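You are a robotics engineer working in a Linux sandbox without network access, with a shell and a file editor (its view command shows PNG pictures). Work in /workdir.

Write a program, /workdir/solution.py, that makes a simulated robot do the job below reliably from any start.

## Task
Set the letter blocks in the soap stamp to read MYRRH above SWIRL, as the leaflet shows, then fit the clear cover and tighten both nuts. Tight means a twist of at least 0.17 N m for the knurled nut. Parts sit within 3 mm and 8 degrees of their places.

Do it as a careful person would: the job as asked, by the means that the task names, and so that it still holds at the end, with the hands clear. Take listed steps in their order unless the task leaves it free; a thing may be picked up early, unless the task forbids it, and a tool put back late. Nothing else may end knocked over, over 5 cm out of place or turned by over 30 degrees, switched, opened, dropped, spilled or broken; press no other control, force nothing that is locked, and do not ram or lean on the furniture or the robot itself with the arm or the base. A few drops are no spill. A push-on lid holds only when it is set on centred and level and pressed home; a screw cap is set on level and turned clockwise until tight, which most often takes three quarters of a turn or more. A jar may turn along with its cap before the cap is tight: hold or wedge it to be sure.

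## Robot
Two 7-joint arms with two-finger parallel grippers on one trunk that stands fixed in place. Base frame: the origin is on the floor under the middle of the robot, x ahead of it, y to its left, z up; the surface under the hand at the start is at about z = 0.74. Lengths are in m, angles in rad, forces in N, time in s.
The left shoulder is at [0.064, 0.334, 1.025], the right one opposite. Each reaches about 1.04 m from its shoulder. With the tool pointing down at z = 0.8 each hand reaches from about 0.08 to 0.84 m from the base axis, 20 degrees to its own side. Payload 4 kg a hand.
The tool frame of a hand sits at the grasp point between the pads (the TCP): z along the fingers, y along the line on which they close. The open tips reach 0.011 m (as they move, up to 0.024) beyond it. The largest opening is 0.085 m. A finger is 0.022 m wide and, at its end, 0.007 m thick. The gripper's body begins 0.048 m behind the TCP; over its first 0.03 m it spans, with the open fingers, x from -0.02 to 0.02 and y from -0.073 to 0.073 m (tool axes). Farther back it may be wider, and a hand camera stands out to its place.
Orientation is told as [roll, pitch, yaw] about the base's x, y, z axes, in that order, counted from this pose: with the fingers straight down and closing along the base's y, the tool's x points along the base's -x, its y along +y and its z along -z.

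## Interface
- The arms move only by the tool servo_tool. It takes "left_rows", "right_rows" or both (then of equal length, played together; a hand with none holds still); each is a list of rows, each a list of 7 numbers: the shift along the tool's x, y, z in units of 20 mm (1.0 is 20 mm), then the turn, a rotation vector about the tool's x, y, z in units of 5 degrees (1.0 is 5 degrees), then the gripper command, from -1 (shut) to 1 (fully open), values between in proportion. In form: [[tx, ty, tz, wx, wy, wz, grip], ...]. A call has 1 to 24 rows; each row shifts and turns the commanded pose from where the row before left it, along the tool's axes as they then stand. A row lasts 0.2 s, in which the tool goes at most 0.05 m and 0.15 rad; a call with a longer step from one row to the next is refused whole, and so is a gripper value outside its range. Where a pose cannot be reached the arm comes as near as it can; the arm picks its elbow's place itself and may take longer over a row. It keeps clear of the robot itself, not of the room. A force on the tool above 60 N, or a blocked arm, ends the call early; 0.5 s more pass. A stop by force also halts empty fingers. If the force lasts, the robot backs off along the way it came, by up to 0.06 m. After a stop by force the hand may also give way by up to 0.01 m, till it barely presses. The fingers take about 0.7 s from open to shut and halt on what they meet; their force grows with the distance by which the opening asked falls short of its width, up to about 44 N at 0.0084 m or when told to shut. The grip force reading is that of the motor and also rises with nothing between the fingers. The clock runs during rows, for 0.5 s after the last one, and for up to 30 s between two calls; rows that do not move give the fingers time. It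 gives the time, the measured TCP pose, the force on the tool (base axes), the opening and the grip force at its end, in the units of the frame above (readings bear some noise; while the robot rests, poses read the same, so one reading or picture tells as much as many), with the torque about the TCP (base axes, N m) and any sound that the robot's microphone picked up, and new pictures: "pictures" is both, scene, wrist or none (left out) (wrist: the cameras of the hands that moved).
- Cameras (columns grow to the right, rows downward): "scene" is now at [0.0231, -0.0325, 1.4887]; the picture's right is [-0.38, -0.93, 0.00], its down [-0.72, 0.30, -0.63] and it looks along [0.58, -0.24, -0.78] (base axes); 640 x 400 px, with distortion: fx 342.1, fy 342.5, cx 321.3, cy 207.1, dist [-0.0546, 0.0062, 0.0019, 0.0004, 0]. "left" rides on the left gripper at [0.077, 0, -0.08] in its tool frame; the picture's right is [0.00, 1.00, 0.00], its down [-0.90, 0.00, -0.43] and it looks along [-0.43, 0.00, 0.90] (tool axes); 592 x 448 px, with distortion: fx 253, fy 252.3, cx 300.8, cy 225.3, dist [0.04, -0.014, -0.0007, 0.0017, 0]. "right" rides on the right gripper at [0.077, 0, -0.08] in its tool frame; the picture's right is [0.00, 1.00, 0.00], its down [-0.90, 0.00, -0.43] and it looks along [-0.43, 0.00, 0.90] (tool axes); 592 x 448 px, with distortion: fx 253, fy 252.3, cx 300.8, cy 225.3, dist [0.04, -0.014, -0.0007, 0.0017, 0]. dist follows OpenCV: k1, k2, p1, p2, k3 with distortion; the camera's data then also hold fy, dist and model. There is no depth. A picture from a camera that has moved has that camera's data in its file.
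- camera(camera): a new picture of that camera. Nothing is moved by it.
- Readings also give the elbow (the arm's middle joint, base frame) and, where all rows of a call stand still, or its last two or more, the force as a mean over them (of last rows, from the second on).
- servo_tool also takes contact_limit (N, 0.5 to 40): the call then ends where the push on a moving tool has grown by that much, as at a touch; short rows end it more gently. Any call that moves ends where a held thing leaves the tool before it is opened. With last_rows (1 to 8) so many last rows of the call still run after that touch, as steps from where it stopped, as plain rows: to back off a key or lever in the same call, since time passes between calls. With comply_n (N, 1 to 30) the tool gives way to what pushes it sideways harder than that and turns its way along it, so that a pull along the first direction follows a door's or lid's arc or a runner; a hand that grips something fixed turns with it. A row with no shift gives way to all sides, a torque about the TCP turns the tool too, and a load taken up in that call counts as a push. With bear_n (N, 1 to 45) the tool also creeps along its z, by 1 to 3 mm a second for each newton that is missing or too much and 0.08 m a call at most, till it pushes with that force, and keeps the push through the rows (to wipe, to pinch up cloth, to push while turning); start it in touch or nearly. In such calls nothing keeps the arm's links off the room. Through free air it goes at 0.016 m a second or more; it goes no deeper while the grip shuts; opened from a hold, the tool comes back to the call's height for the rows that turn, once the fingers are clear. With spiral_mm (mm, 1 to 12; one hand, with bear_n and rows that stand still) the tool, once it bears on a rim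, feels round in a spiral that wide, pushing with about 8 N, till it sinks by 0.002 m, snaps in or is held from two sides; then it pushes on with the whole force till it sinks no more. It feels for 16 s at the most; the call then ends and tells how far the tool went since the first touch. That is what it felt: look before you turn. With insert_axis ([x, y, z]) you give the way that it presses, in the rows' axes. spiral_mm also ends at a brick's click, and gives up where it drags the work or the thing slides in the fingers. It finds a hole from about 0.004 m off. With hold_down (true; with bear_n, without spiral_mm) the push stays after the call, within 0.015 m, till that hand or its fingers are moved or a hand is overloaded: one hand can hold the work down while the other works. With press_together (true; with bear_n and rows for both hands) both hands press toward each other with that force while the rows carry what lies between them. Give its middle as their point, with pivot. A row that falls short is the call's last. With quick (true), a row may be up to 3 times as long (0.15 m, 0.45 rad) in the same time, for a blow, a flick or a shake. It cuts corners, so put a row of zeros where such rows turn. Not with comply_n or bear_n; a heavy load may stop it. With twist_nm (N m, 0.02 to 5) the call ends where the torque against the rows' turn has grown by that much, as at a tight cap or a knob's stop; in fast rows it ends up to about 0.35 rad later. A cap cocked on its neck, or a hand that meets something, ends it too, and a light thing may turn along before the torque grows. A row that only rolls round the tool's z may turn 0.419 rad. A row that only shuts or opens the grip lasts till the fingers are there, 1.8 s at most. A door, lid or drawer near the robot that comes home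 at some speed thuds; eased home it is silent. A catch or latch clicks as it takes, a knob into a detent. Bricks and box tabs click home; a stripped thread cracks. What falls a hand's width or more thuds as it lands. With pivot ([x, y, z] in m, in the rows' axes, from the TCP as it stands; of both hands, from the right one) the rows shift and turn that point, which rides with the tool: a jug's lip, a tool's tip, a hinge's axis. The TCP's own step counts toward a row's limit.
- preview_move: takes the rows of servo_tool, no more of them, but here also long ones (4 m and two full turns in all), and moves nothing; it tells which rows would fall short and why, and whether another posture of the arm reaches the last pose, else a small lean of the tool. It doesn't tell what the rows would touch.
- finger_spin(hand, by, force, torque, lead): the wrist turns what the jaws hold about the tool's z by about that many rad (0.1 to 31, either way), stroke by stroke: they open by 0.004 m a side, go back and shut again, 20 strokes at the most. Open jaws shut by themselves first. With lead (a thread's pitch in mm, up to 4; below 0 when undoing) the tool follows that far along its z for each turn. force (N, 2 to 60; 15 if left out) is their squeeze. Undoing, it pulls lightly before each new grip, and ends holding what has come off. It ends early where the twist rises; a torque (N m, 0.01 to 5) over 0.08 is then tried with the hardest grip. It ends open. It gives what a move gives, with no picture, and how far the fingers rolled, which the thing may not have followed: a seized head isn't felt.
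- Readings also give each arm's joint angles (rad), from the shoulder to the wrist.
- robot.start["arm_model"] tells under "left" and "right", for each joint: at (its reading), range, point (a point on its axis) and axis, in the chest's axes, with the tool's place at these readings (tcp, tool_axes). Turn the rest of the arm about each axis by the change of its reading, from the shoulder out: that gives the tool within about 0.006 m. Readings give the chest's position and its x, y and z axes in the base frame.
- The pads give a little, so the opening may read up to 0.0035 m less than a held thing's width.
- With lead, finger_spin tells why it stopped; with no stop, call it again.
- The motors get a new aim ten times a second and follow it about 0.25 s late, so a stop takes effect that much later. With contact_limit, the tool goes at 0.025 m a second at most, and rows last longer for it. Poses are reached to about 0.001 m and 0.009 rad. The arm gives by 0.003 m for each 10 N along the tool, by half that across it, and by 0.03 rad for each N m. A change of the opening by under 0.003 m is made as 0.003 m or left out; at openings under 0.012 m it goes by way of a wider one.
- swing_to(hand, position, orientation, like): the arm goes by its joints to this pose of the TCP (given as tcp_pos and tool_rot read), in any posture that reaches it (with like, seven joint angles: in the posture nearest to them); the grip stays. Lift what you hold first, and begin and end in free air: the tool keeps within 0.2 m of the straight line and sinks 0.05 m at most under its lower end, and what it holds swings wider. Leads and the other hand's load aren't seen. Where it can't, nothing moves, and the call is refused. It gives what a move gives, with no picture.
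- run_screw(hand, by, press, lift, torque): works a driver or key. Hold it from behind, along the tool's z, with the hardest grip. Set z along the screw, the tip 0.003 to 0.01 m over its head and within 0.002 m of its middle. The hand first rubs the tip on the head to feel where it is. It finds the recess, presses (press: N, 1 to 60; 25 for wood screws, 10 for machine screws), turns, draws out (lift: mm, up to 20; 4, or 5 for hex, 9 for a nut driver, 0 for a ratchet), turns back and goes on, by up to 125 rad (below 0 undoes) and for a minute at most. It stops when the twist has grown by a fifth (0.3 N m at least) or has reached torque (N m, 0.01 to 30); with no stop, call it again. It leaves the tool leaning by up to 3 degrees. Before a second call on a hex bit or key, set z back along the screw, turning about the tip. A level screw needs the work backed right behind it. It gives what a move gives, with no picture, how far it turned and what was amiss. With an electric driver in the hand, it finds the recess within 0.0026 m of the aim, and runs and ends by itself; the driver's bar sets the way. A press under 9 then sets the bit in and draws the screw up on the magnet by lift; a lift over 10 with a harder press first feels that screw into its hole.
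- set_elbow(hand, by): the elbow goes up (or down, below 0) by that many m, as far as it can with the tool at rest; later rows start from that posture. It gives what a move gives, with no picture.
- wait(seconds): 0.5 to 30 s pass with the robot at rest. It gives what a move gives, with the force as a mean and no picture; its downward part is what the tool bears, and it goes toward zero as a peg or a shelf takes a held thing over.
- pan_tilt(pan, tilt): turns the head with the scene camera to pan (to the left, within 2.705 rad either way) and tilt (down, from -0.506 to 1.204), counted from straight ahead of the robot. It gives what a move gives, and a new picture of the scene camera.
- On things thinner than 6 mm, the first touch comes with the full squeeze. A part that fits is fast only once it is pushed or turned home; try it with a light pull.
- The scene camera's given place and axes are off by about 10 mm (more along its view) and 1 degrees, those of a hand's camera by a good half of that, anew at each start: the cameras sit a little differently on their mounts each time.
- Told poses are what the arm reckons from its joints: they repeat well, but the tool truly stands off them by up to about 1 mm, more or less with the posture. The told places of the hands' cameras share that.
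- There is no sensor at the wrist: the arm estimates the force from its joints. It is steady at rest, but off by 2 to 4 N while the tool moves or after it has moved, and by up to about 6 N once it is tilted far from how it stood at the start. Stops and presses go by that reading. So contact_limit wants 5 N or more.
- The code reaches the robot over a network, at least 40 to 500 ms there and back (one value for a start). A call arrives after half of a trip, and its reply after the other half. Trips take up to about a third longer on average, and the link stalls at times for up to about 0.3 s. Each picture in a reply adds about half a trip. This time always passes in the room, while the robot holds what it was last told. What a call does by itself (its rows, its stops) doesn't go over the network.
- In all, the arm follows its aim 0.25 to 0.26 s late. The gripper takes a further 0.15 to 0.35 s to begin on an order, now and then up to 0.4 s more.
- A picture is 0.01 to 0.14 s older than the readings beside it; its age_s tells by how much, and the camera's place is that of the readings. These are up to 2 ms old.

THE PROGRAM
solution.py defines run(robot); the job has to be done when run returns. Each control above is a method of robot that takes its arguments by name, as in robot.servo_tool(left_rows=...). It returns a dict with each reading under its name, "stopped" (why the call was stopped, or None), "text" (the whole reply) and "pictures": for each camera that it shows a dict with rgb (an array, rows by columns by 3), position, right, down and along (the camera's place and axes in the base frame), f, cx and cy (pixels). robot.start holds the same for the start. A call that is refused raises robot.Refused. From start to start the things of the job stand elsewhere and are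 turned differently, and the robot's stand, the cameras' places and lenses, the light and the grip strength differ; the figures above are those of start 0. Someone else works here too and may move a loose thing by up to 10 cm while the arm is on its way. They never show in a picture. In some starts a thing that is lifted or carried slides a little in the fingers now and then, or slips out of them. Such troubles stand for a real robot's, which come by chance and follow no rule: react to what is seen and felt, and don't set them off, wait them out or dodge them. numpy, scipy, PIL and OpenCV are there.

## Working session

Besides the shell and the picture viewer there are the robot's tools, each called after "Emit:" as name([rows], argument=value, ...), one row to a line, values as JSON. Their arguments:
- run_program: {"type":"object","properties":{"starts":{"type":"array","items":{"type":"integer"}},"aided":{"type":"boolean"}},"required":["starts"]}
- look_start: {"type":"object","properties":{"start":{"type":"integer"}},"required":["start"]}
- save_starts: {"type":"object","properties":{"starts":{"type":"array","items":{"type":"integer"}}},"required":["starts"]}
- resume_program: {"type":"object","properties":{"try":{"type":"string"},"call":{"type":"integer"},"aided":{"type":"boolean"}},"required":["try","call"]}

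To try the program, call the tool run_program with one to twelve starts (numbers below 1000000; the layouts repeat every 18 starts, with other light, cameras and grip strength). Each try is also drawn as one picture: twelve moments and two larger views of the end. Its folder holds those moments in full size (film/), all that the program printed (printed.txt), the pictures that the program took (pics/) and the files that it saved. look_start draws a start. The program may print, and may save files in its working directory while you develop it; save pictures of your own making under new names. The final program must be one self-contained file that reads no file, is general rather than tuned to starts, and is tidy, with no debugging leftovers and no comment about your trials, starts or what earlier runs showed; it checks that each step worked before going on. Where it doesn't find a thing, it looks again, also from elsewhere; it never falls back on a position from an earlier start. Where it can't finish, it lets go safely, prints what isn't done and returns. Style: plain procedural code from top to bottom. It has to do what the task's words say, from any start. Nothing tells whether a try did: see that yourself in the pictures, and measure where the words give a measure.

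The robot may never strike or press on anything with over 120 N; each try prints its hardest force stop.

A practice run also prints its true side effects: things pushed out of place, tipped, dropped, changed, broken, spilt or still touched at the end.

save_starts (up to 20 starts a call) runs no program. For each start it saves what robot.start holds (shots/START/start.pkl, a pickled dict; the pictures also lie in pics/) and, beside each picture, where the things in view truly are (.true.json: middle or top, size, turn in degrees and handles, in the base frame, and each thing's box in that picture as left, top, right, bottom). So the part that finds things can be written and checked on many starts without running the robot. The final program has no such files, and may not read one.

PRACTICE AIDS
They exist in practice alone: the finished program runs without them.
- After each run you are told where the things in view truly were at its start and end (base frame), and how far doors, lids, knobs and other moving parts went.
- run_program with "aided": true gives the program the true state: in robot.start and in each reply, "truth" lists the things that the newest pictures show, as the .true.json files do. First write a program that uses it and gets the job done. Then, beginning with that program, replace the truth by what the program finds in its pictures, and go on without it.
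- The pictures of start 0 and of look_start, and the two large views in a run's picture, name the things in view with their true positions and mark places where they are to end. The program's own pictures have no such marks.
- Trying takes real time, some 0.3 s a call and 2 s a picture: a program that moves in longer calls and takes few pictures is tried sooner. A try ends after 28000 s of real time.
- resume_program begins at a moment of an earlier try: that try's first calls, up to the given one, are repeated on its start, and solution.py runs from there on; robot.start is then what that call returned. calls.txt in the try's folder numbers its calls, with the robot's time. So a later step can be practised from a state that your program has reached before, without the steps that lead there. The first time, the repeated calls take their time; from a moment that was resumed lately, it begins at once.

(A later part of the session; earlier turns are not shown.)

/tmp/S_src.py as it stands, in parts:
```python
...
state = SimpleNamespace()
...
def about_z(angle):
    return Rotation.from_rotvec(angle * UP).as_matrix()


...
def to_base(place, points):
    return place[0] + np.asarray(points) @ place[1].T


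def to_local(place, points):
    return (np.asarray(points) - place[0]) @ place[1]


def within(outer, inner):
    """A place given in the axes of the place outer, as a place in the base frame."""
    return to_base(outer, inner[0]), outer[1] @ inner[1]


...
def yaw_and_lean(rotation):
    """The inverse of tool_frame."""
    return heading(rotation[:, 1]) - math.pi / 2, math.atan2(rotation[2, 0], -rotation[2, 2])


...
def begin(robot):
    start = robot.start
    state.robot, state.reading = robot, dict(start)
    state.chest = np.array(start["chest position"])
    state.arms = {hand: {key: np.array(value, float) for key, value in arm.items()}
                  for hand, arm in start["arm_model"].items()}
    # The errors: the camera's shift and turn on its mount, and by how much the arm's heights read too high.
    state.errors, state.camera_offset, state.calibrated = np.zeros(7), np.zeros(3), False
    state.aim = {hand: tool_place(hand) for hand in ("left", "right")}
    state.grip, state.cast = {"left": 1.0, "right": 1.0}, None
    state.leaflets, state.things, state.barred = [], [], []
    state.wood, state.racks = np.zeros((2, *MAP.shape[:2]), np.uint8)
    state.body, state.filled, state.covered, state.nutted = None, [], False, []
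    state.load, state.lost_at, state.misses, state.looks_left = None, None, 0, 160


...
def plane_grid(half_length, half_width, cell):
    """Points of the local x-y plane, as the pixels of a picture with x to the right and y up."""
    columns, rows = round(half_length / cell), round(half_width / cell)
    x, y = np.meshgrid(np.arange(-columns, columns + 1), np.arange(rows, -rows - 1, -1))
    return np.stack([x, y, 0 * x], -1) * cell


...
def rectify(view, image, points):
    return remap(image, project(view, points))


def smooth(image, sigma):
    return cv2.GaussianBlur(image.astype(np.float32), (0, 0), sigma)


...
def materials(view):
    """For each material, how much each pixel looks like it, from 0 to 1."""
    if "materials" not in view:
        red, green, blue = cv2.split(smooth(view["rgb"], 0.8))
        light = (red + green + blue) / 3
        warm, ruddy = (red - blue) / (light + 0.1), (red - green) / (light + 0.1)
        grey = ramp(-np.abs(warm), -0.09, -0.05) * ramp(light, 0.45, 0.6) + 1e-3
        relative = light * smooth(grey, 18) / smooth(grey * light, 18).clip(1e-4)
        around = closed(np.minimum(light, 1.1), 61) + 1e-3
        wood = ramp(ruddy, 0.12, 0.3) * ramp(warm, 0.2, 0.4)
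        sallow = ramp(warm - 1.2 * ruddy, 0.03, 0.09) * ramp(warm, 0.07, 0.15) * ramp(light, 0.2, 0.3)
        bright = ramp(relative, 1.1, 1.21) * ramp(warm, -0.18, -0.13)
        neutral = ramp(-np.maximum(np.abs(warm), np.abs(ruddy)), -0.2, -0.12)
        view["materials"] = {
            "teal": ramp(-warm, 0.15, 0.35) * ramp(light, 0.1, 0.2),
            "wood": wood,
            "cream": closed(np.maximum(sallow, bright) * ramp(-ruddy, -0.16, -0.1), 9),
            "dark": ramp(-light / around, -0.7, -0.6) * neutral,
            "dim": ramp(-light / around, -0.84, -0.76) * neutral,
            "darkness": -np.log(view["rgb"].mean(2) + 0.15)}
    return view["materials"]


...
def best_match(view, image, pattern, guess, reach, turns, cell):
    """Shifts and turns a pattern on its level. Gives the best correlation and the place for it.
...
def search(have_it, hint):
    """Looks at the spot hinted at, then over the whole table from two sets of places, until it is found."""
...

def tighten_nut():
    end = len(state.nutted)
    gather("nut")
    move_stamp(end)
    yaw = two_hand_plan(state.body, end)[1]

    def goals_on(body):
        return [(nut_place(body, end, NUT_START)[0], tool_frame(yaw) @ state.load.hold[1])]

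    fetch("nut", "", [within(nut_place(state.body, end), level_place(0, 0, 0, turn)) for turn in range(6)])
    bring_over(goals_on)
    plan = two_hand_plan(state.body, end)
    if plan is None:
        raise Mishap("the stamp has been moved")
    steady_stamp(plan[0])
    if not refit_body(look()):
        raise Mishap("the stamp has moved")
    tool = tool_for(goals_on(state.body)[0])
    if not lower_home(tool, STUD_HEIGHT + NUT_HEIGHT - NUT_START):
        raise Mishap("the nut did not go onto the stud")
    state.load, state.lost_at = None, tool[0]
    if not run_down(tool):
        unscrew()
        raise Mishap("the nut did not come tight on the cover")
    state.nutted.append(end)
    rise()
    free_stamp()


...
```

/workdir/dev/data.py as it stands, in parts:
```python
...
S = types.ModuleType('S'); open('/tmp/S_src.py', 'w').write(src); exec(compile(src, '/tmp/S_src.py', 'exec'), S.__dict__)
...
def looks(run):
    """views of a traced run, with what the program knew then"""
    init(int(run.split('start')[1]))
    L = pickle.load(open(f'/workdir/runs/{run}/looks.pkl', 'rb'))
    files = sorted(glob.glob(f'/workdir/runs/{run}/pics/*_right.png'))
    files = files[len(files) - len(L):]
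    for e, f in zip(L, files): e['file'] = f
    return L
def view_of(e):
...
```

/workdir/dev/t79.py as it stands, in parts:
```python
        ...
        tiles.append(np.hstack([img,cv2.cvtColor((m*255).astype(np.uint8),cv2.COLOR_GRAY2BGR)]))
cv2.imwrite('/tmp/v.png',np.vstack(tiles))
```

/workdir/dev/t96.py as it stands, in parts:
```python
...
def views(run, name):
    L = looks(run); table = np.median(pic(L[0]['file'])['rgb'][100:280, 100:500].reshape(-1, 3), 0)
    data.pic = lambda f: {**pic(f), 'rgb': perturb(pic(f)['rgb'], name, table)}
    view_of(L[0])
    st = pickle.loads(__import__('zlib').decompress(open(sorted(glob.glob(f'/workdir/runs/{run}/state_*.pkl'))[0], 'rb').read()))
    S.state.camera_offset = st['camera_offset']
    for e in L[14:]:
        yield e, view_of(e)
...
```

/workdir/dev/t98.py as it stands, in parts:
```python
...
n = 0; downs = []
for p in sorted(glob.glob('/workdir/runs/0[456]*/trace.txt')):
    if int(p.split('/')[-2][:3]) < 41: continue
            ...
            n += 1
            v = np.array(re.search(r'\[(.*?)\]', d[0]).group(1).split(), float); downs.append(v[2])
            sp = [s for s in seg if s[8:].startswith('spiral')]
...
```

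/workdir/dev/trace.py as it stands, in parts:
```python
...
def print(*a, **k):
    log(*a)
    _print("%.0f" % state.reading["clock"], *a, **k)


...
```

```bash
cd /workdir/dev; cat > t99.py <<'E'
from data import *
import re, zlib
cv2.setNumThreads(1)
np.set_printoptions(linewidth=200, suppress=True, precision=1)
S.log = lambda *a: None
rows = []; tiles = []
for p in sorted(glob.glob('/workdir/runs/0[456]*/trace.txt')):
    run = p.split('/')[-2]
    if int(run[:3]) < 45 or not glob.glob(f'/workdir/runs/{run}/state_*.pkl'): continue
    T = open(p).read().splitlines(); L = looks(run)
    st = pickle.loads(zlib.decompress(open(sorted(glob.glob(f'/workdir/runs/{run}/state_*.pkl'))[0], 'rb').read()))
    S.state.camera_offset = st.get('camera_offset', np.zeros(3))
    if L[0]['who'].startswith('get_to'): view_of(L[0])
    for e in L:
        if not (e['who'].startswith('tighten_nut') and e['load']): continue
        seg = [l for l in T if e['clock'] - 0.1 <= float(l[:7]) < e['clock'] + 40]
        d = [s for s in seg if s[8:].startswith('down')]
        if not d: continue
        dz = np.array(re.search(r'\[(.*?)\]', d[0]).group(1).split(), float)[2]
        sp = [s for s in seg if s[8:].startswith('spiral')]
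        w = np.array(re.search(r'\[(.*?)\]', sp[0]).group(1).split(), float) if sp else np.zeros(3)
        v = view_of(e); nut = S.within(e['tool'], e['load'].hold); top = (nut[0], S.about_z(S.yaw_and_lean(e['tool'][1])[0] + np.pi))
        dark = S.materials(v)['darkness']
        hole = S.smooth(np.linalg.norm(S.plane_grid(5.5e-3, 5.5e-3, 0.25e-3), axis=2) > S.BORE_RADIUS, 3)
        score, (bore, _) = S.best_match(v, -dark, lambda _: hole, top, 5e-3, [0], 0.25e-3)
        off = S.to_local(e['tool'], bore) - e['load'].hold[0]
        rows.append((run, e['clock'], score, off * 1e3, dz, bool(sp), np.array([w[:2] @ [-0.56, -0.83], w[:2] @ [-0.83, 0.56]]), e['errors'] * 1e3))
        t = S.rectify(v, v['rgb'], S.to_base(top, S.plane_grid(0.018, 0.018, 0.3e-3))); t = (np.sqrt(t.clip(0, 1)) * 255).astype(np.uint8)[..., ::-1].copy()
        cv2.circle(t, (60, 60), 41, (0, 255, 0), 1); cv2.putText(t, run[9:] + (' S' if sp else ''), (2, 12), 0, 0.4, (0, 0, 255), 1); tiles.append(t)
pickle.dump(rows, open('/tmp/t99.pkl', 'wb'))
for r in sorted(rows, key=lambda r: r[3][0]): print(r[0].ljust(16), '%6.0f %.2f' % r[1:3], r[3][:2], 'down %.1f' % r[4], r[6] if r[5] else '')
tiles += [0 * tiles[0]] * (-len(tiles) % 12)
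cv2.imwrite('/tmp/v.png', np.vstack([np.hstack(tiles[i:i + 12]) for i in range(0, len(tiles), 12)]))
E
python3 t99.py
```

```text
061_start2030       549 0.98 [-2.1  0.2] down -2.1 
061_start4041       575 0.96 [-1.1 -0.3] down -1.2 
061_start2047       511 0.94 [-0.8 -0.1] down 6.3 [2.8 1.5]
045_start2031       724 0.98 [-0.7 -0.4] down 6.4 [2.7 1.7]
054_start138        977 0.97 [-0.6  0.1] down 6.3 [2.8 1. ]
045_start2031       437 0.98 [-0.6 -0.3] down 0.5 
053_start91        1499 0.96 [-0.5  0.2] down -0.7 
061_start2049       489 0.96 [-0.5 -0.3] down 6.1 [0. 0.]
045_start46         604 0.95 [-0.5  0.1] down 6.4 [1.1 0.2]
054_start141        997 0.95 [-0.4  0.4] down 6.0 [ 0.4 -2.4]
061_start4041       761 0.96 [-0.3 -0.2] down 6.3 [ 3.1 -1. ]
054_start128       1389 0.97 [-0.2 -0.6] down 6.0 [ 3.1 -0.6]
054_start134        775 0.95 [-0.2 -0.4] down 6.3 [0.7 0.4]
061_start2047       801 0.95 [-0.1  0.3] down 6.2 [2.  1.2]
054_start133        855 0.96 [-0.1 -0.2] down 6.6 [ 0.4 -0.1]
061_start2049       779 0.96 [-0.  -0.1] down 0.2 
049_start83         980 0.96 [ 0.  -0.3] down 0.7 
061_start4071       797 0.94 [ 0.  -0.2] down 0.1 
054_start141        710 0.96 [0.1 0. ] down 0.6 
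049_start122        734 0.95 [ 0.1 -0. ] down 0.4 
061_start4027       487 0.97 [ 0.2 -0.2] down 0.4 
045_start46         964 0.95 [0.2 0. ] down 0.4 
049_start86        1015 0.97 [ 0.2 -0.2] down 6.8 [2.1 1.6]
054_start126        675 0.98 [ 0.2 -0.5] down 0.5 
049_start222224    1022 0.97 [ 0.3 -0.1] down 6.6 [2.6 0.9]
049_start73        1213 0.99 [ 0.3 -0.1] down 0.6 
045_start44         766 0.95 [0.3 0. ] down 0.4 
061_start2030       837 0.98 [0.3 0. ] down 0.8 
061_start2056       928 0.96 [0.3 0.8] down 7.2 [ 0.8 -1. ]
054_start130       1487 0.95 [ 0.3 -0.4] down 0.2 
053_start75        1206 0.96 [ 0.3 -0.1] down 0.1 
049_start83        1292 0.96 [ 0.4 -0.3] down 0.3 
061_start2056       594 0.96 [0.4 0.9] down 7.3 [1.1 0.2]
045_start49         513 0.98 [ 0.4 -0.2] down 0.6 
054_start130       1153 0.96 [ 0.4 -0.3] down 0.5 
045_start32         548 0.98 [0.4 0. ] down 0.5 
045_start47         984 0.96 [ 0.4 -0.2] down 0.8 
045_start43         788 0.98 [ 0.4 -0.4] down 1.2 
053_start136       1082 0.98 [0.4 0. ] down 0.5 
049_start73         902 0.99 [ 0.4 -0. ] down 6.4 [ 2.3 -0.6]
054_start134       1124 0.95 [ 0.4 -0.3] down 6.3 [2.2 1.7]
045_start51         718 0.96 [0.4 0. ] down 0.8 
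045_start45         463 0.97 [ 0.5 -0. ] down 0.9 
049_start88         600 0.98 [ 0.5 -0.3] down 0.4 
061_start4071       480 0.95 [ 0.5 -0. ] down 0.4 
045_start43         473 0.99 [ 0.5 -0.3] down 1.1 
054_start131       1039 0.98 [ 0.5 -0.2] down 0.6 
049_start86         706 0.96 [ 0.6 -0.1] down 5.6 [-0.6  1.6]
049_start122       1078 0.95 [ 0.6 -0.1] down 0.5 
045_start49         802 0.98 [ 0.6 -0.3] down 0.7 
054_start82        1194 0.97 [0.6 0.1] down 0.8 
053_start136        703 0.98 [ 0.6 -0. ] down 0.6 
054_start128       1007 0.97 [ 0.7 -0.4] down 1.0 
061_start4005       711 0.96 [ 0.7 -0.1] down 0.8 
049_start118        917 0.97 [0.7 0.5] down 0.7 
045_start44         465 0.95 [ 0.7 -0.3] down 0.7 
049_start88         893 0.98 [ 0.7 -0.2] down 0.4 
053_start75        1558 0.96 [ 0.7 -0.1] down 0.7 
061_start4055       903 0.97 [0.8 0. ] down 0.8 
045_start45         747 0.97 [ 0.8 -0.3] down 0.9 
045_start42         718 0.96 [ 0.8 -0.2] down 1.6 
054_start135        870 0.95 [0.8 0.1] down 0.7 
045_start51         432 0.96 [0.8 0. ] down 0.8 
054_start133       1172 0.95 [ 0.8 -0.2] down 0.9 
054_start82         865 0.98 [ 0.8 -0.1] down 0.7 
054_start139       1093 0.96 [0.8 0.1] down 6.8 [0.3 0.1]
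061_start311        937 0.96 [ 0.8 -0.2] down 0.6 
061_start4041      1079 0.97 [ 0.8 -0.3] down 0.5 
054_start143        870 0.95 [ 0.8 -0.5] down 5.6 [-1.2  1.4]
061_start4055       584 0.96 [ 0.8 -0.3] down 0.7 
061_start311        632 0.97 [0.8 0.2] down 6.0 [-0.8  1.7]
053_start101        706 0.97 [0.9 0.4] down 0.5 
054_start131       1357 0.98 [0.9 0.2] down 0.4 
053_start124        725 0.98 [ 0.9 -0.2] down 1.9 
054_start138        665 0.97 [0.9 0.2] down 0.4 
054_start135       1192 0.95 [1.  0.2] down 0.3 
053_start140        874 0.96 [1. 0.] down 6.1 [-0.9  1.5]
061_start4039       839 0.97 [1.  0.1] down 0.3 
053_start101       1009 0.98 [1.  0.2] down 1.5 
045_start48         546 0.96 [ 1.  -0.1] down 1.0 
049_start118       1250 0.97 [1.1 0.4] down 0.6 
045_start32         838 0.98 [1.1 0.3] down 0.7 
053_start91        1167 0.96 [1.1 0.5] down 0.9 
061_start4027       778 0.97 [1.1 0.1] down 1.5 
045_start42         434 0.96 [ 1.1 -0.1] down 0.7 
054_start139       1396 0.96 [ 1.1 -0. ] down 0.4 
061_start4005      1007 0.96 [ 1.2 -0.2] down 0.7 
053_start140       1186 0.96 [1.2 0.2] down 1.3 
061_start4039       519 0.97 [ 1.2 -0.4] down 0.8 
053_start124       1047 0.99 [1.2 0.1] down 1.2 
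054_start143       1173 0.96 [ 1.2 -0.2] down 0.6 
049_start222224    1321 0.97 [1.2 0.4] down 0.2 
045_start52         526 0.93 [1.2 0.4] down 0.8 
054_start126        969 0.96 [ 1.3 -0.5] down 1.9 
045_start47         657 0.97 [ 1.3 -0.1] down 1.1 
045_start48         842 0.96 [1.3 0.1] down 1.1 
053_start118        742 0.97 [1.6 0.3] down 0.4 
053_start118       1082 0.97 [1.9 0.5] down 6.9 [-0.5  0.1]
045_start52         874 0.93 [ 2. -0.] down 0.7 
```

View /tmp/v.png

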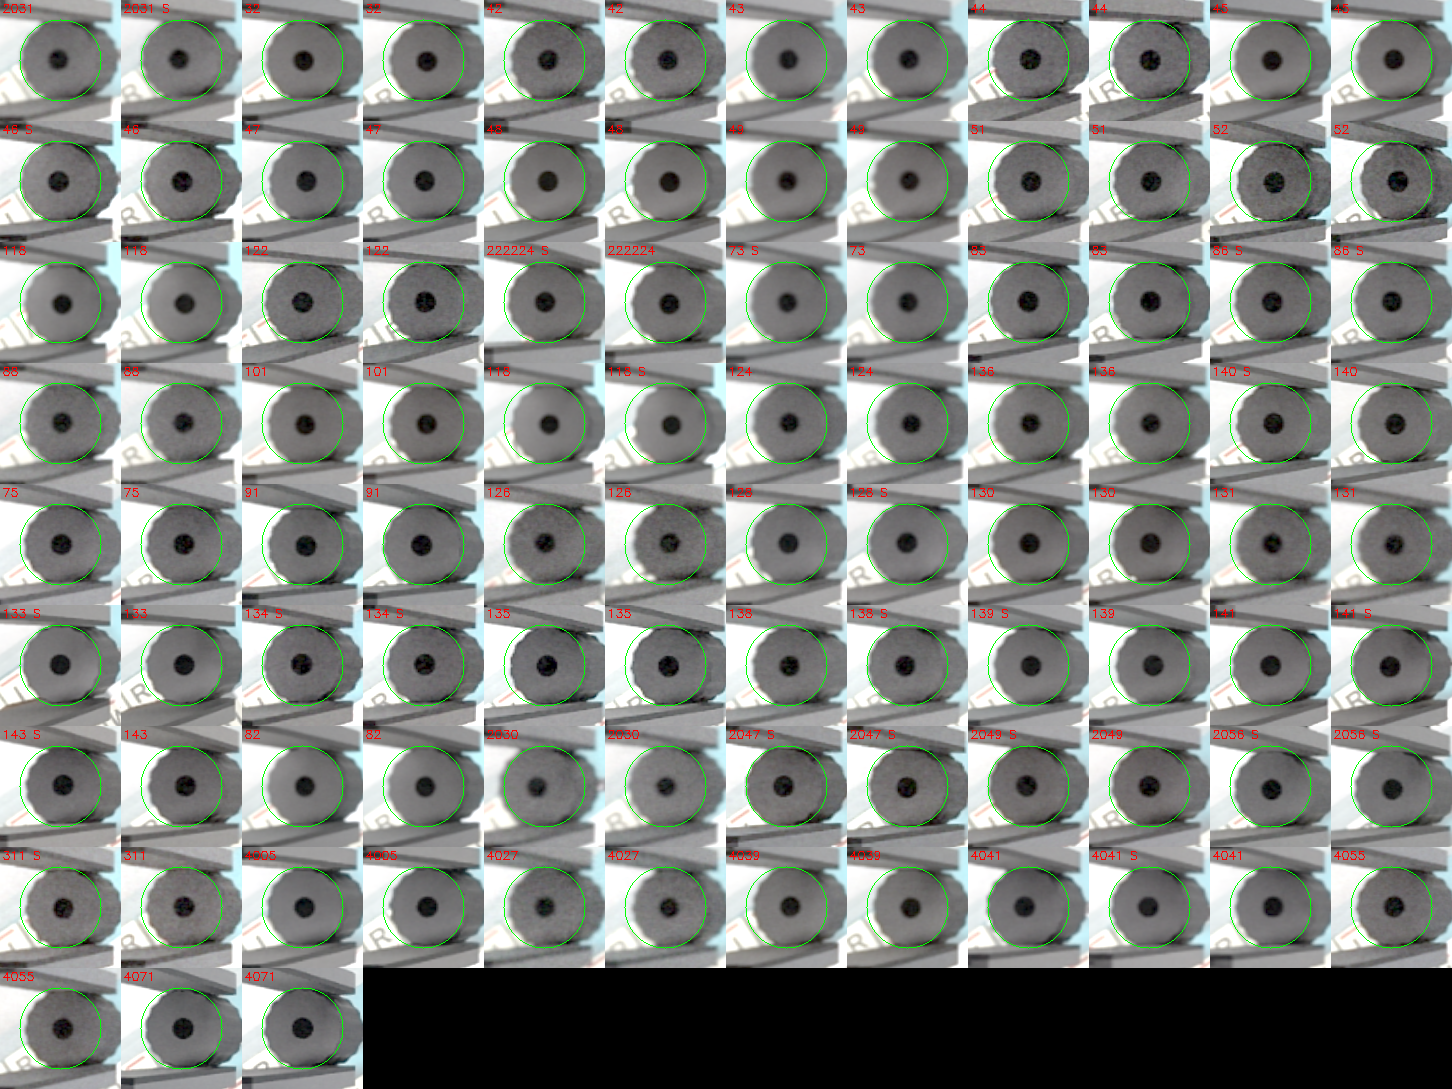

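```bash
cd /workdir; cat src/p7.py
```

```text
# ---------------------------------------------------------------- the blocks and the cover

def bring_over(goals_on):
    """Brings the load over one of its goals on the stamp. Gives the tool's place for the load to be home."""
    for _ in range(4):
        tools = [tool_for(goal) for goal in goals_on(state.body)]
        order = sorted(range(len(tools)), key=lambda index: apart(tools[index], tool_place())[1])
        index = next((index for index in order if carry(tools[index])), None)
        if index is None:
            raise Mishap("the stamp is out of reach")
        if refit_body(look()):
            return tool_for(goals_on(state.body)[index])
    raise Mishap("the stamp does not keep its place")


def lower_home(tool, entry):
    """Lowers the load by touch, and feels round if it lands on the rim at that height. True if it is home.

    A load that has slid down in the fingers is home a few millimetres early.
    """
    def height():
        return tool_place()[0][2] - tool[0][2]

    early = min(entry - 1.5 * MM, 9 * MM)
    if glide(raised(tool, entry + 8 * MM), step=0.006, contact_limit=8):
        log("above", ((tool_place()[0] - state.aim["right"][0]) / MM).round(1))
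        glide(raised(tool, -4 * MM), step=0.002, contact_limit=6)
    log("down", ((tool_place()[0] - tool[0]) / MM).round(1), state.reading["right_wrist_force"])
    if early < height() < entry + 8 * MM:
        servo("right", [still_row("right")] * 4, bear_n=8, spiral_mm=3)
        state.aim["right"] = tool_place()
        log("spiral", ((tool_place()[0] - tool[0]) / MM).round(1))
    return height() < early


def block_is_set(view, slot):
    seat = seat_place(state.body, slot)
    block = read_block(view, seat)
    log("check", slot, block and (block.letter, round(block.score, 2), (to_local(seat, block.place[0]) / MM).round(1)))
    return block and block.letter == TEXT[slot] and np.all(np.array(apart(block.place, seat)) < [1.7 * MM, 0.12])


def check_socket(slot, aslant):
    """Takes a new look at a socket, from above or from that far off. True if its block sits in it."""
    view = look_over(seat_place(state.body, slot)[0], aslant)
    refit_body(view)
    return block_is_set(view, slot)


def proofread(view, slots):
    """Strikes off a slot whose block shows neither in this view nor in one from straight above."""
    for slot in [slot for slot in slots if not block_is_set(view, slot)]:
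        if not check_socket(slot, 0.0):
            state.filled.remove(slot)
            state.lost_at = seat_place(state.body, slot)[0]
            raise Mishap(f"the block {TEXT[slot]} does not sit in its socket")


def set_block(slot):
    def goals_on(body):
        return [seat_place(body, slot)]

    # A block that was lost over its socket may have dropped right into it.
    if state.lost_at is not None and check_socket(slot, 0.05) and check_socket(slot, -0.05):
        state.filled.append(slot)
        return
    fetch("block", TEXT[slot], goals_on(state.body))
    if not lower_home(bring_over(goals_on), BLOCK_HEIGHT - HEAD_HEIGHT):
        raise Mishap("the block did not go into its socket")
    release()
    state.filled.append(slot)
    glide(raised(state.aim["right"], 0.016))
    view = look()
    refit_body(view)
    proofread(view, [slot])


def fit_cover():
    def goals_on(body):
        return [cover_place(body), cover_place((body[0], about_z(math.pi) @ body[1]))]

    gather("cover")
    view = look_over(state.body[0])
    refit_body(view)
    proofread(view, range(len(TEXT)))
    fetch("cover", "", goals_on(state.body))
    if not lower_home(bring_over(goals_on), STUD_HEIGHT - COLLAR_HEIGHT):
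        raise Mishap("the cover did not go over the studs")
    release()
    state.covered = True
    glide(raised(state.aim["right"], 0.05))
    if not cover_is_on(look()) and not cover_is_on(look_over(state.body[0])):
        state.covered, state.lost_at = False, state.body[0]
        raise Mishap("the cover does not sit on the stamp")


def cover_is_on(view):
    refit_body(view)
    score, place = match_handle(view, cover_place(state.body), 6 * MM, [0])
    log("cover", round(score, 2), (to_local(cover_place(state.body), place[0]) / MM).round(1), apart(place, cover_place(state.body))[1].round(2))
    return score > 0.7 and apart(place, cover_place(state.body))[0] < 3.5 * MM


# ---------------------------------------------------------------- the nuts

def two_hand_plan(body, end):
    """The left tool's place at the other end and the right tool's yaw for the nut of this end, or None.

    The hands have room for each other if the stamp lies across the table with this end to the right.
    """
    near, far = nut_place(body, end)[0], nut_place(body, 1 - end)[0]
    if abs(heading(far - near) - math.pi / 2) > 0.4 or far[0] > 0.53 or far[1] < -0.3:
        return None
    left = raised(make_grasp(moved(stamp(), body), math.pi * (1 - end), -0.6, STUDS[0, 0]).tool, 2 * MM)
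    if (hand_clearance(left, FULL_OPENING, obstacles(far, stamp())) < 5 * MM
            or find_posture("left", [drawn_back(left, 0.1), left]) is None):
        return None
    yaw = heading(far - near) - 0.6
    angles = find_posture("right", [(near + height * UP, tool_frame(yaw)) for height in (0.08, 0.015)])
    return (left, yaw) if angles is not None and -2.5 < angles[6] < 2.8 - SPIN_SWEEP else None


def move_stamp(end):
    """Lifts the stamp by its sides and lays it where both hands can work at this end."""
    for _ in range(4):
        if two_hand_plan(state.body, end):
            return
        grasp = best_grasp(stamp(), upright_grasps(stamp())) or any_grasp(stamp())
        if grasp is None:
            raise GiveUp("there is no room to take hold of the stamp")
        if take(stamp(), grasp):
            put_down(lambda place: two_hand_plan(place, end), wanted=(0.385, -0.22))
    raise Mishap("the stamp did not get to where both hands can work at it")


def steady_stamp(left):
    """The left hand takes hold of the stamp's sides at this place of its tool."""
    if not (travel(drawn_back(left, 0.1), "left", then=[left]) and glide(drawn_back(left, 0.03), hand="left")
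            and glide(left, hand="left", step=0.005, contact_limit=8)):
        raise Mishap("the left hand did not get to the stamp")
    set_opening(0.0, "left")
    log("left", opening("left"), state.reading["left_wrist_force"], state.reading["left_grasp_force"])
    if abs(opening("left") - BODY_WIDTH) > 3.5 * MM:
        raise Mishap("the left hand did not close on the stamp as it should")


def free_stamp():
    if state.aim["left"][0][2] < 0.95:
        set_opening(FULL_OPENING, "left")
        glide(drawn_back(state.aim["left"], 0.1), hand="left")
        park("left")


def spin(angle, torque):
    """Turns the nut with the fingers, clockwise if the angle is above 0. True if it ended at this torque."""
    reply = take_reading(state.robot.finger_spin(hand="right", by=angle, force=15, torque=torque,
                                                 lead=math.copysign(NUT_PITCH / MM, angle)))
    state.aim["right"], state.grip["right"] = tool_place(), 2 * opening() / FULL_OPENING - 1
    log("spin", reply.get("fingers rolled"), reply["stopped"], tool_place()[0], joints("right")[6], opening())
    return "torque" in (reply["stopped"] or "")


def run_down(tool):
    """Spins the nut down, two turns at a time, from this place of the tool. True if it comes tight on the cover.

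    A nut that is tight gets a harder twist on top, as far as the fingers' grip allows, and is then tried again.
    One that is tight after a few turns has jammed on the thread.
    """
    for turns in range(2, 14, 2):
        if spin(4 * math.pi, 1.1 * NUT_TORQUE):
            spin(0.5, 1.6 * NUT_TORQUE)
            if spin(0.5, 1.1 * NUT_TORQUE):
                return turns > 4
        if opening() < 2 * NUT_RADIUS:
            break
        glide(raised(tool, -min(turns * NUT_PITCH, NUT_START - NUT_SEAT)))
    return False


def unscrew():
    """Takes a nut that has not gone on well off its stud again, unless it has fallen off by itself."""
    for _ in range(8):
        if opening() < 2 * NUT_RADIUS - 3.5 * MM:
            return
        if opening() < 2 * NUT_RADIUS + 3.5 * MM:
            state.grip["right"], nut = -1.0, make_thing("nut", (np.zeros(3), np.eye(3)))
            pick_up(nut, inverse(make_grasp(nut, 0.0, 0.0).tool))
            return
        spin(-4 * math.pi, 4 * NUT_TORQUE)
    raise GiveUp("a nut is stuck on its stud")


def tighten_nut():
    end = len(state.nutted)
    gather("nut")
    move_stamp(end)
    yaw = two_hand_plan(state.body, end)[1]

    def goals_on(body):
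        return [(nut_place(body, end, NUT_START)[0], tool_frame(yaw) @ state.load.hold[1])]

    fetch("nut", "", [within(nut_place(state.body, end), level_place(0, 0, 0, turn)) for turn in range(6)])
    bring_over(goals_on)
    plan = two_hand_plan(state.body, end)
    if plan is None:
        raise Mishap("the stamp has been moved")
    steady_stamp(plan[0])
    if not refit_body(look()):
        raise Mishap("the stamp has moved")
    tool = tool_for(goals_on(state.body)[0])
    if not lower_home(tool, STUD_HEIGHT + NUT_HEIGHT - NUT_START):
        raise Mishap("the nut did not go onto the stud")
    state.load, state.lost_at = None, tool[0]
    if not run_down(tool):
        unscrew()
        raise Mishap("the nut did not come tight on the cover")
    state.nutted.append(end)
    rise()
    free_stamp()


# ---------------------------------------------------------------- the job

def let_go():
    """Leaves both hands empty and raised."""
    free_stamp()
    if state.load:
        put_down()
    else:
        set_opening(max(opening() + 8 * MM, 0.03))
        rise()


def next_step():
    """The first thing that is still to do, and the function that does it; None if the job is done."""
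    for slot, letter in enumerate(TEXT):
        if slot not in state.filled:
            return f"set {letter} in socket {slot + 1}", functools.partial(set_block, slot)
    if not state.covered:
        return "fit the cover", fit_cover
    if len(state.nutted) < len(STUDS):
        return f"tighten nut {len(state.nutted) + 1}", tighten_nut
    return None


def do_the_job():
    """Takes the steps in their order. After a mishap it clears up, looks again and goes on from what it sees."""
    tries, shaken = Counter(), False
    while next_step():
        name, step = next_step()
        tries[name] += 1
        if tries[name] > 8:
            raise GiveUp(f"it could not {name}")
        try:
            if shaken:
                let_go()
                if state.lost_at is not None:
                    note(look_over(state.lost_at))
                find_stamp()
            shaken = False
            step()
        except (Mishap, state.robot.Refused) as mishap:
            print(f"Trying again to {name}: {mishap}.")
            shaken = True


def run(robot):
    begin(robot)
    try:
        park("left")
        get_to_know_the_table()
        do_the_job()
        print("Done: the stamp reads MYRRH above SWIRL, the cover is on and both nuts are tight.")
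    except GiveUp as reason:
        print(f"Not done, as {reason}. Still to do: {next_step()[0]}, and the steps after it.")
        try:
            let_go()
        except Mishap as mishap:
            print(f"While letting go: {mishap}.")
    park("right")
```

```bash
cd /workdir; cat src/p4.py; cat dev/t99.py
```

```text
# ---------------------------------------------------------------- finding blocks, nuts and the cover

def make_thing(kind, place, score=1.0, letter="", rest="upright"):
    return SimpleNamespace(kind=kind, place=place, score=score, letter=letter, rest=rest)


def moved(thing, place):
    return SimpleNamespace(**{**vars(thing), "place": place})


@functools.lru_cache(maxsize=None)
def face_drawing(letters, blur):
    """A block's top with the mean of these letters over the red bar, blurred by tenths of a millimetre."""
    face = np.ones((161, 131, 3), np.float32)
    for letter in letters:
        ink = np.zeros(face.shape[:2], np.uint8)
        stroke = np.array(STROKES[letter]) * [10, -10] + [65, 80]
        cv2.polylines(ink, [np.round(stroke).astype(np.int32)], False, 1, 15)
        face -= 0.72 * ink[..., None] / len(letters)
    face[139:156, 13:118] = [0.67, 0.25, 0.23]
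    return cv2.GaussianBlur(face, (0, 0), blur, borderType=cv2.BORDER_REPLICATE)[::5, ::5].copy()


def match_face(view, guess, letters, reach, turns):
    blur = round(0.9 * np.linalg.norm(guess[0] - view["position"]) / view["focal"][0] / (0.1 * MM))
    return best_match(view, view["rgb"], lambda _: face_drawing(letters, blur), guess, reach,
                      np.radians(turns), 0.5 * MM)


def read_block(view, guess):
    """The upright block near this place, or None."""
    score, place = match_face(view, guess, "".join(STROKES), 2.5 * MM, range(-12, 13, 6))
    if score < 0.45:
        return None
    letter = max(STROKES, key=lambda letter: match_face(view, place, letter, 1.5 * MM, (-4, 0, 4))[0])
    score, place = match_face(view, place, letter, 1.5 * MM, range(-8, 9, 2))
    return make_thing("block", place, score, letter) if score > 0.82 else None


def small_spots(view, image, level, least, most_area):
    """The small spots where the image stands out by more than least: middle and heading of each."""
    image = cv2.morphologyEx(smooth(image, 0.8), cv2.MORPH_TOPHAT, np.ones((17, 17), np.uint8))
    mask = image > np.maximum(least, 0.55 * cv2.dilate(image, np.ones((5, 5), np.uint8)))
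    _, labels, stats, middles = cv2.connectedComponentsWithStats((mask & (hidden_mask(view) == 0)).astype(np.uint8))
    spots = []
    for label in range(1, len(stats)):
        point = on_level(view, middles[label], level)
        pixel_size = (point - view["position"]) @ view["axes"][:, 2] / view["focal"][0]
        if stats[label, 4] >= 5 and stats[label, 4] * pixel_size ** 2 < most_area and in_range(view, point):
            along = np.linalg.eigh(np.cov(np.nonzero(labels == label)[::-1]))[1][:, 1]
            spots.append((point, heading(on_level(view, middles[label] + along, level) - point)))
    return spots


def in_range(view, point):
    """Whether the camera is near enough and steep enough over this point to tell what stands there."""
    height = view["position"][2] - point[2]
    return flat_distance(point, view["position"]) < min(1.15 * height, 0.22) and not behind_leaflet(view, point)


def find_upright_blocks(view):
    red, green, _ = cv2.split(view["rgb"])
    redness = (red - green).clip(0) / cv2.dilate(smooth(green, 1), np.ones((7, 7), np.uint8)).clip(0.5)
    blocks = []
    for bar, yaw in small_spots(view, redness, TABLE + BLOCK_HEIGHT, 0.09, 70 * MM ** 2):
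        for axes in (about_z(yaw), about_z(yaw + math.pi)):
            blocks.append(read_block(view, (bar + BAR_OFFSET * axes[:, 1], axes)))
    return strongest([block for block in blocks if block])


def best_of(things):
    return max(things, key=lambda thing: thing.score)


def strongest(things):
    """Of things that claim the same spot, only the one that matches best."""
    kept = []
    for thing in sorted(things, key=lambda thing: -thing.score):
        if all(flat_distance(thing.place[0], other.place[0]) > 12 * MM for other in kept):
            kept.append(thing)
    return kept


def nut_solids(place):
    return [to_base(place, drum(NUT_RADIUS, (0, -KNURL_HEIGHT))),
            to_base(place, drum(BOSS_RADIUS, (-KNURL_HEIGHT, -NUT_HEIGHT)))]


def hull_marks(view, solid):
    """Pixels along the outline of a convex solid, and the outward normal at each."""
    hull = cv2.convexHull(project(view, solid).astype(np.float32))[:, 0]
    pixels, directions = polygon_marks(cv2.approxPolyDP(hull, 0.3, True)[:, 0], 1.5)
    return pixels, directions[:, ::-1] * [1, -1]


def nut_marks(view, nut):
    """The marks along a nut's outline and, counting double, round its bore if that faces the camera."""
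    solids, top = solids_of(nut), own_place(nut)
    pixels, normals = join_marks([hull_marks(view, solid) for solid in solids])
    outer = sample(solids_mask(view, solids), pixels + 2 * normals) == 0
    eye = to_local(top, view["position"]) + NUT_HEIGHT / 2 * UP
    bore = hull_marks(view, to_base(top, drum(BORE_RADIUS, (0 if eye[2] > 0 else -NUT_HEIGHT,))))
    return join_marks([(pixels[outer], normals[outer])] + [bore] * 2 * int(abs(eye[2]) > 0.25 * np.linalg.norm(eye)))


def match_nut(view, hidden, nut, turn, reach):
    """The nut, turned so and shifted within reach to where most of its marks show as the edges of something dark."""
    nut = moved(nut, (nut.place[0], about_z(turn) @ nut.place[1]))
    pixels, normals = nut_marks(view, nut)
    visible = in_picture(view, pixels) & (sample(hidden, pixels) == 0)
    origins = (nut.place[0] + reach * plane_grid(1, 1, 1 / 12)).reshape(-1, 3)
    pixels = pixels + (project(view, origins) - project(view, nut.place[0]))[:, None]
    inner, outer = (remap(materials(view)["darkness"], pixels + side * normals) for side in (-1.2, 1.2))
    shares = ramp(inner - outer, 0.03, 0.3) @ visible / max(visible.sum(), 0.75 * len(visible))
    return make_thing("nut", (origins[shares.argmax()], nut.place[1]), shares.max(), rest=nut.rest)


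def read_nut(view, hidden, point, is_bore):
    """The nut near this point, or None. Where the picture leaves it open how it rests, it counts as upright."""
    nuts = []
    for rest in ("upright", *RESTS["nut"]):
        nut = on_the_table(make_thing("nut", (point, np.eye(3)), rest=rest))
        if rest in ("cone", "rim"):
            nut = best_of(match_nut(view, hidden, nut, turn, 12 * MM) for turn in turns_round(24))
            nuts.append(best_of(match_nut(view, hidden, nut, turn, 2 * MM) for turn in np.radians(range(-9, 10, 3))))
        else:
            nuts.append(match_nut(view, hidden, nut, 0.0, 0.0 if is_bore else 9 * MM))
    nuts[0].score += 0.1
    best = best_of(nuts)
    best.score > 0.62 and log("nut", best.place[0].round(4), best.rest, round(np.degrees(heading(best.place[1][:, 0]))), [round(float(n.score), 2) for n in nuts])
    least = 0.83 if not is_bore else 0.65 if best.rest == "upright" else 0.77
    return best if best.score > least else None


def find_bores(view):
    """The middles of the round holes in grey things that are as high as a nut."""
    darkness, bores = materials(view)["darkness"], []
    round_hole = smooth(np.linalg.norm(plane_grid(5.5 * MM, 5.5 * MM, 0.25 * MM), axis=2) > BORE_RADIUS, 3)
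    for spot, _ in small_spots(view, darkness, TABLE + NUT_HEIGHT, 0.25, 80 * MM ** 2):
        score, (bore, _) = best_match(view, -darkness, lambda _: round_hole, (spot, np.eye(3)), 2 * MM, [0], 0.25 * MM)
        ring, middle = (rectify(view, view["rgb"], bore + drum(radius, (0,))[None])[0] for radius in (6 * MM, MM))
        if score > 0.6 and middle.mean() / 0.65 < np.median(ring) < 0.9 and np.ptp(ring.mean(0)) < 0.25 * ring.mean():
            bores.append(bore)
    return bores


def find_nuts(view, known):
    """The nuts in sight, apart from the known solids: those whose bores show, then other dark patches."""
    hidden = hidden_mask(view, known)
    nuts = list(filter(None, (read_nut(view, hidden, bore, True) for bore in find_bores(view))))
    known = known + [solid for nut in nuts for solid in solids_of(nut)]
    for point, _ in patches(view, "dark", TABLE + 10 * MM, 1.5e-4, 1.5e-3, known):
        nuts.append(read_nut(view, hidden, point, False) if in_sight(view, point) else None)
    return strongest([nut for nut in nuts if nut])


def cover_solids(place):
    """The handle with its rounded edges, and the plate."""
    half, round_off = np.array([HANDLE_LENGTH, HANDLE_WIDTH, HANDLE_HEIGHT]) / 2, 2 * MM
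    handle = np.vstack([box(*np.outer(half - round_off * (1 - axis), [-1, 1])) for axis in np.eye(3)])
    plate = box((-COVER_LENGTH / 2, COVER_LENGTH / 2), (-COVER_WIDTH / 2, COVER_WIDTH / 2), (0, -COVER_THICKNESS))
    return [to_base(place, handle + half * UP), to_base(place, plate)]


def fit_plate(view, guess):
    """Refines the cover's place on the faint outline of its plate; None if that does not show."""
    tint, hidden = smooth(tealness(view), 0.8), hidden_mask(view, cover_solids(guess)[:1])
    points, directions = polygon_marks(rectangle(COVER_LENGTH, COVER_WIDTH), 3 * MM, 3 * MM)
    facing = ((to_local(guess, view["position"]) - points) * np.cross(directions, UP)).sum(1) > 0
    marks = points - COVER_THICKNESS * facing[:, None] * UP, directions
    cover = guess
    for reach in (10, 6, 3, 2):
        edges, visible = find_edges(view, tint, cover, marks, reach, hidden, 0.008)
        if len(edges[0]) < 30:
            return None
        x, y, yaw = solve(lambda v: np.r_[edge_errors(view, level_place(v[0], v[1], guess[0][2], v[2]), edges),
                                          (v[:2] - guess[0][:2]) / MM],
                          np.r_[cover[0][:2], heading(cover[1][:, 0])])
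        cover = level_place(x, y, guess[0][2], yaw)
    return cover if (np.abs(edge_errors(view, cover, edges)) < 1).sum() > 0.4 * visible else None


def match_handle(view, guess, reach, turns):
    """How well the cover's wooden handle shows near this place of the cover, and where."""
    for cell, reach, turns in ((1.5 * MM, reach, turns), (0.5 * MM, 3 * MM, range(-9, 10, 3))):
        score, guess = best_match(view, materials(view)["wood"], lambda place: silhouette(
            view, place, [(cover_solids(place)[0], 1)], 0.045, 0.036, cell), guess, reach, np.radians(turns), cell)
    return score, guess


def find_covers(view):
    covers = []
    for patch in patches(view, "wood", TABLE + COVER_THICKNESS + HANDLE_HEIGHT / 2, 3e-4, 2e-3):
        if in_range(view, patch[0]):
            score, place = match_handle(view, raised(patch, -HANDLE_HEIGHT / 2), 6 * MM, range(0, 180, 10))
            covers.append(make_thing("cover", score > 0.8 and fit_plate(view, place), score))
    return [cover for cover in covers if cover.place]


def own_place(thing):
    """The place of a thing's top. The place that is kept of a fallen part is level, amid its head or knurl."""
    if thing.rest == "upright":
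        return thing.place
    lean, turn = np.radians(RESTS[thing.kind][thing.rest])
    axes = thing.place[1] @ about_y(lean) @ about_z(turn)
    return thing.place[0] + (HEAD_HEIGHT if thing.kind == "block" else KNURL_HEIGHT) / 2 * axes[:, 2], axes


def solids_of(thing):
    """Convex pieces that make up a thing."""
    if thing.kind == "body":
        return ([body_slab(thing.place, BODY_HEIGHT)] + body_solids(thing.place)
                + (cover_solids(cover_place(thing.place))[1:] if state.covered else []))
    return {"nut": nut_solids, "cover": cover_solids}.get(thing.kind, block_solids)(own_place(thing))


def on_the_table(thing):
    return moved(thing, raised(thing.place, TABLE - np.vstack(solids_of(thing))[:, 2].min()))


def corners_of(thing, tipping=np.eye(3)):
    """The corners of a thing in the axes of its own place, tipped so."""
    return np.vstack(solids_of(moved(thing, (np.zeros(3), tipping))))


def match_outline(view, block, reach, turns):
    """The block where, near its place, its outline best fits what looks like its material."""
    place = block.place
    for cell, reach, turns in ((1.5 * MM, reach, turns), (0.5 * MM, 2 * MM, range(-12, 13, 3))):
        score, place = best_match(view, materials(view)["cream"], lambda place: silhouette(
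            view, place, [(solid, 1) for solid in solids_of(moved(block, place))], 0.03, 0.024, cell),
            place, reach, np.radians(turns), cell)
    return make_thing("block", place, score, rest=block.rest)


def find_fallen_blocks(view, known):
    """The blocks in sight that have fallen over on the table, apart from the known solids."""
    blocks = []
    for place in patches(view, "cream", TABLE + 10 * MM, 1.5e-4, 1.3e-3, known):
        if in_sight(view, place[0]):
            guesses = [on_the_table(make_thing("block", place, rest=rest)) for rest in RESTS["block"]]
            blocks.append(best_of(match_outline(view, guess, 9 * MM, range(0, 360, 15)) for guess in guesses))
    return [block for block in blocks if block.score > (0.88 if block.rest == "top" else 0.81)]


def in_sight(view, point):
    """Whether a block or nut at this point of the table would show in this view."""
    foot = np.r_[point[:2], TABLE]
    return (in_range(view, foot + 1.3 * BLOCK_HEIGHT * UP) and flat_distance(foot, view["position"]) < 0.19
            and fully_seen(view, [foot + drum(17 * MM, (0, BLOCK_HEIGHT), 8)]))


from data import *
import re, zlib
cv2.setNumThreads(1)
np.set_printoptions(linewidth=200, suppress=True, precision=1)
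S.log = lambda *a: None
rows = []; tiles = []
for p in sorted(glob.glob('/workdir/runs/0[456]*/trace.txt')):
    run = p.split('/')[-2]
    if int(run[:3]) < 45 or not glob.glob(f'/workdir/runs/{run}/state_*.pkl'): continue
    T = open(p).read().splitlines(); L = looks(run)
    st = pickle.loads(zlib.decompress(open(sorted(glob.glob(f'/workdir/runs/{run}/state_*.pkl'))[0], 'rb').read()))
    S.state.camera_offset = st.get('camera_offset', np.zeros(3))
    if L[0]['who'].startswith('get_to'): view_of(L[0])
    for e in L:
        if not (e['who'].startswith('tighten_nut') and e['load']): continue
        seg = [l for l in T if e['clock'] - 0.1 <= float(l[:7]) < e['clock'] + 40]
        d = [s for s in seg if s[8:].startswith('down')]
        if not d: continue
        dz = np.array(re.search(r'\[(.*?)\]', d[0]).group(1).split(), float)[2]
        sp = [s for s in seg if s[8:].startswith('spiral')]
        w = np.array(re.search(r'\[(.*?)\]', sp[0]).group(1).split(), float) if sp else np.zeros(3)
        v = view_of(e); nut = S.within(e['tool'], e['load'].hold); top = (nut[0], S.about_z(S.yaw_and_lean(e['tool'][1])[0] + np.pi))
        dark = S.materials(v)['darkness']
        hole = S.smooth(np.linalg.norm(S.plane_grid(5.5e-3, 5.5e-3, 0.25e-3), axis=2) > S.BORE_RADIUS, 3)
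        score, (bore, _) = S.best_match(v, -dark, lambda _: hole, top, 5e-3, [0], 0.25e-3)
        off = S.to_local(e['tool'], bore) - e['load'].hold[0]
        rows.append((run, e['clock'], score, off * 1e3, dz, bool(sp), np.array([w[:2] @ [-0.56, -0.83], w[:2] @ [-0.83, 0.56]]), e['errors'] * 1e3))
        t = S.rectify(v, v['rgb'], S.to_base(top, S.plane_grid(0.018, 0.018, 0.3e-3))); t = (np.sqrt(t.clip(0, 1)) * 255).astype(np.uint8)[..., ::-1].copy()
        cv2.circle(t, (60, 60), 41, (0, 255, 0), 1); cv2.putText(t, run[9:] + (' S' if sp else ''), (2, 12), 0, 0.4, (0, 0, 255), 1); tiles.append(t)
pickle.dump(rows, open('/tmp/t99.pkl', 'wb'))
for r in sorted(rows, key=lambda r: r[3][0]): print(r[0].ljust(16), '%6.0f %.2f' % r[1:3], r[3][:2], 'down %.1f' % r[4], r[6] if r[5] else '')
tiles += [0 * tiles[0]] * (-len(tiles) % 12)
cv2.imwrite('/tmp/v.png', np.vstack([np.hstack(tiles[i:i + 12]) for i in range(0, len(tiles), 12)]))
```

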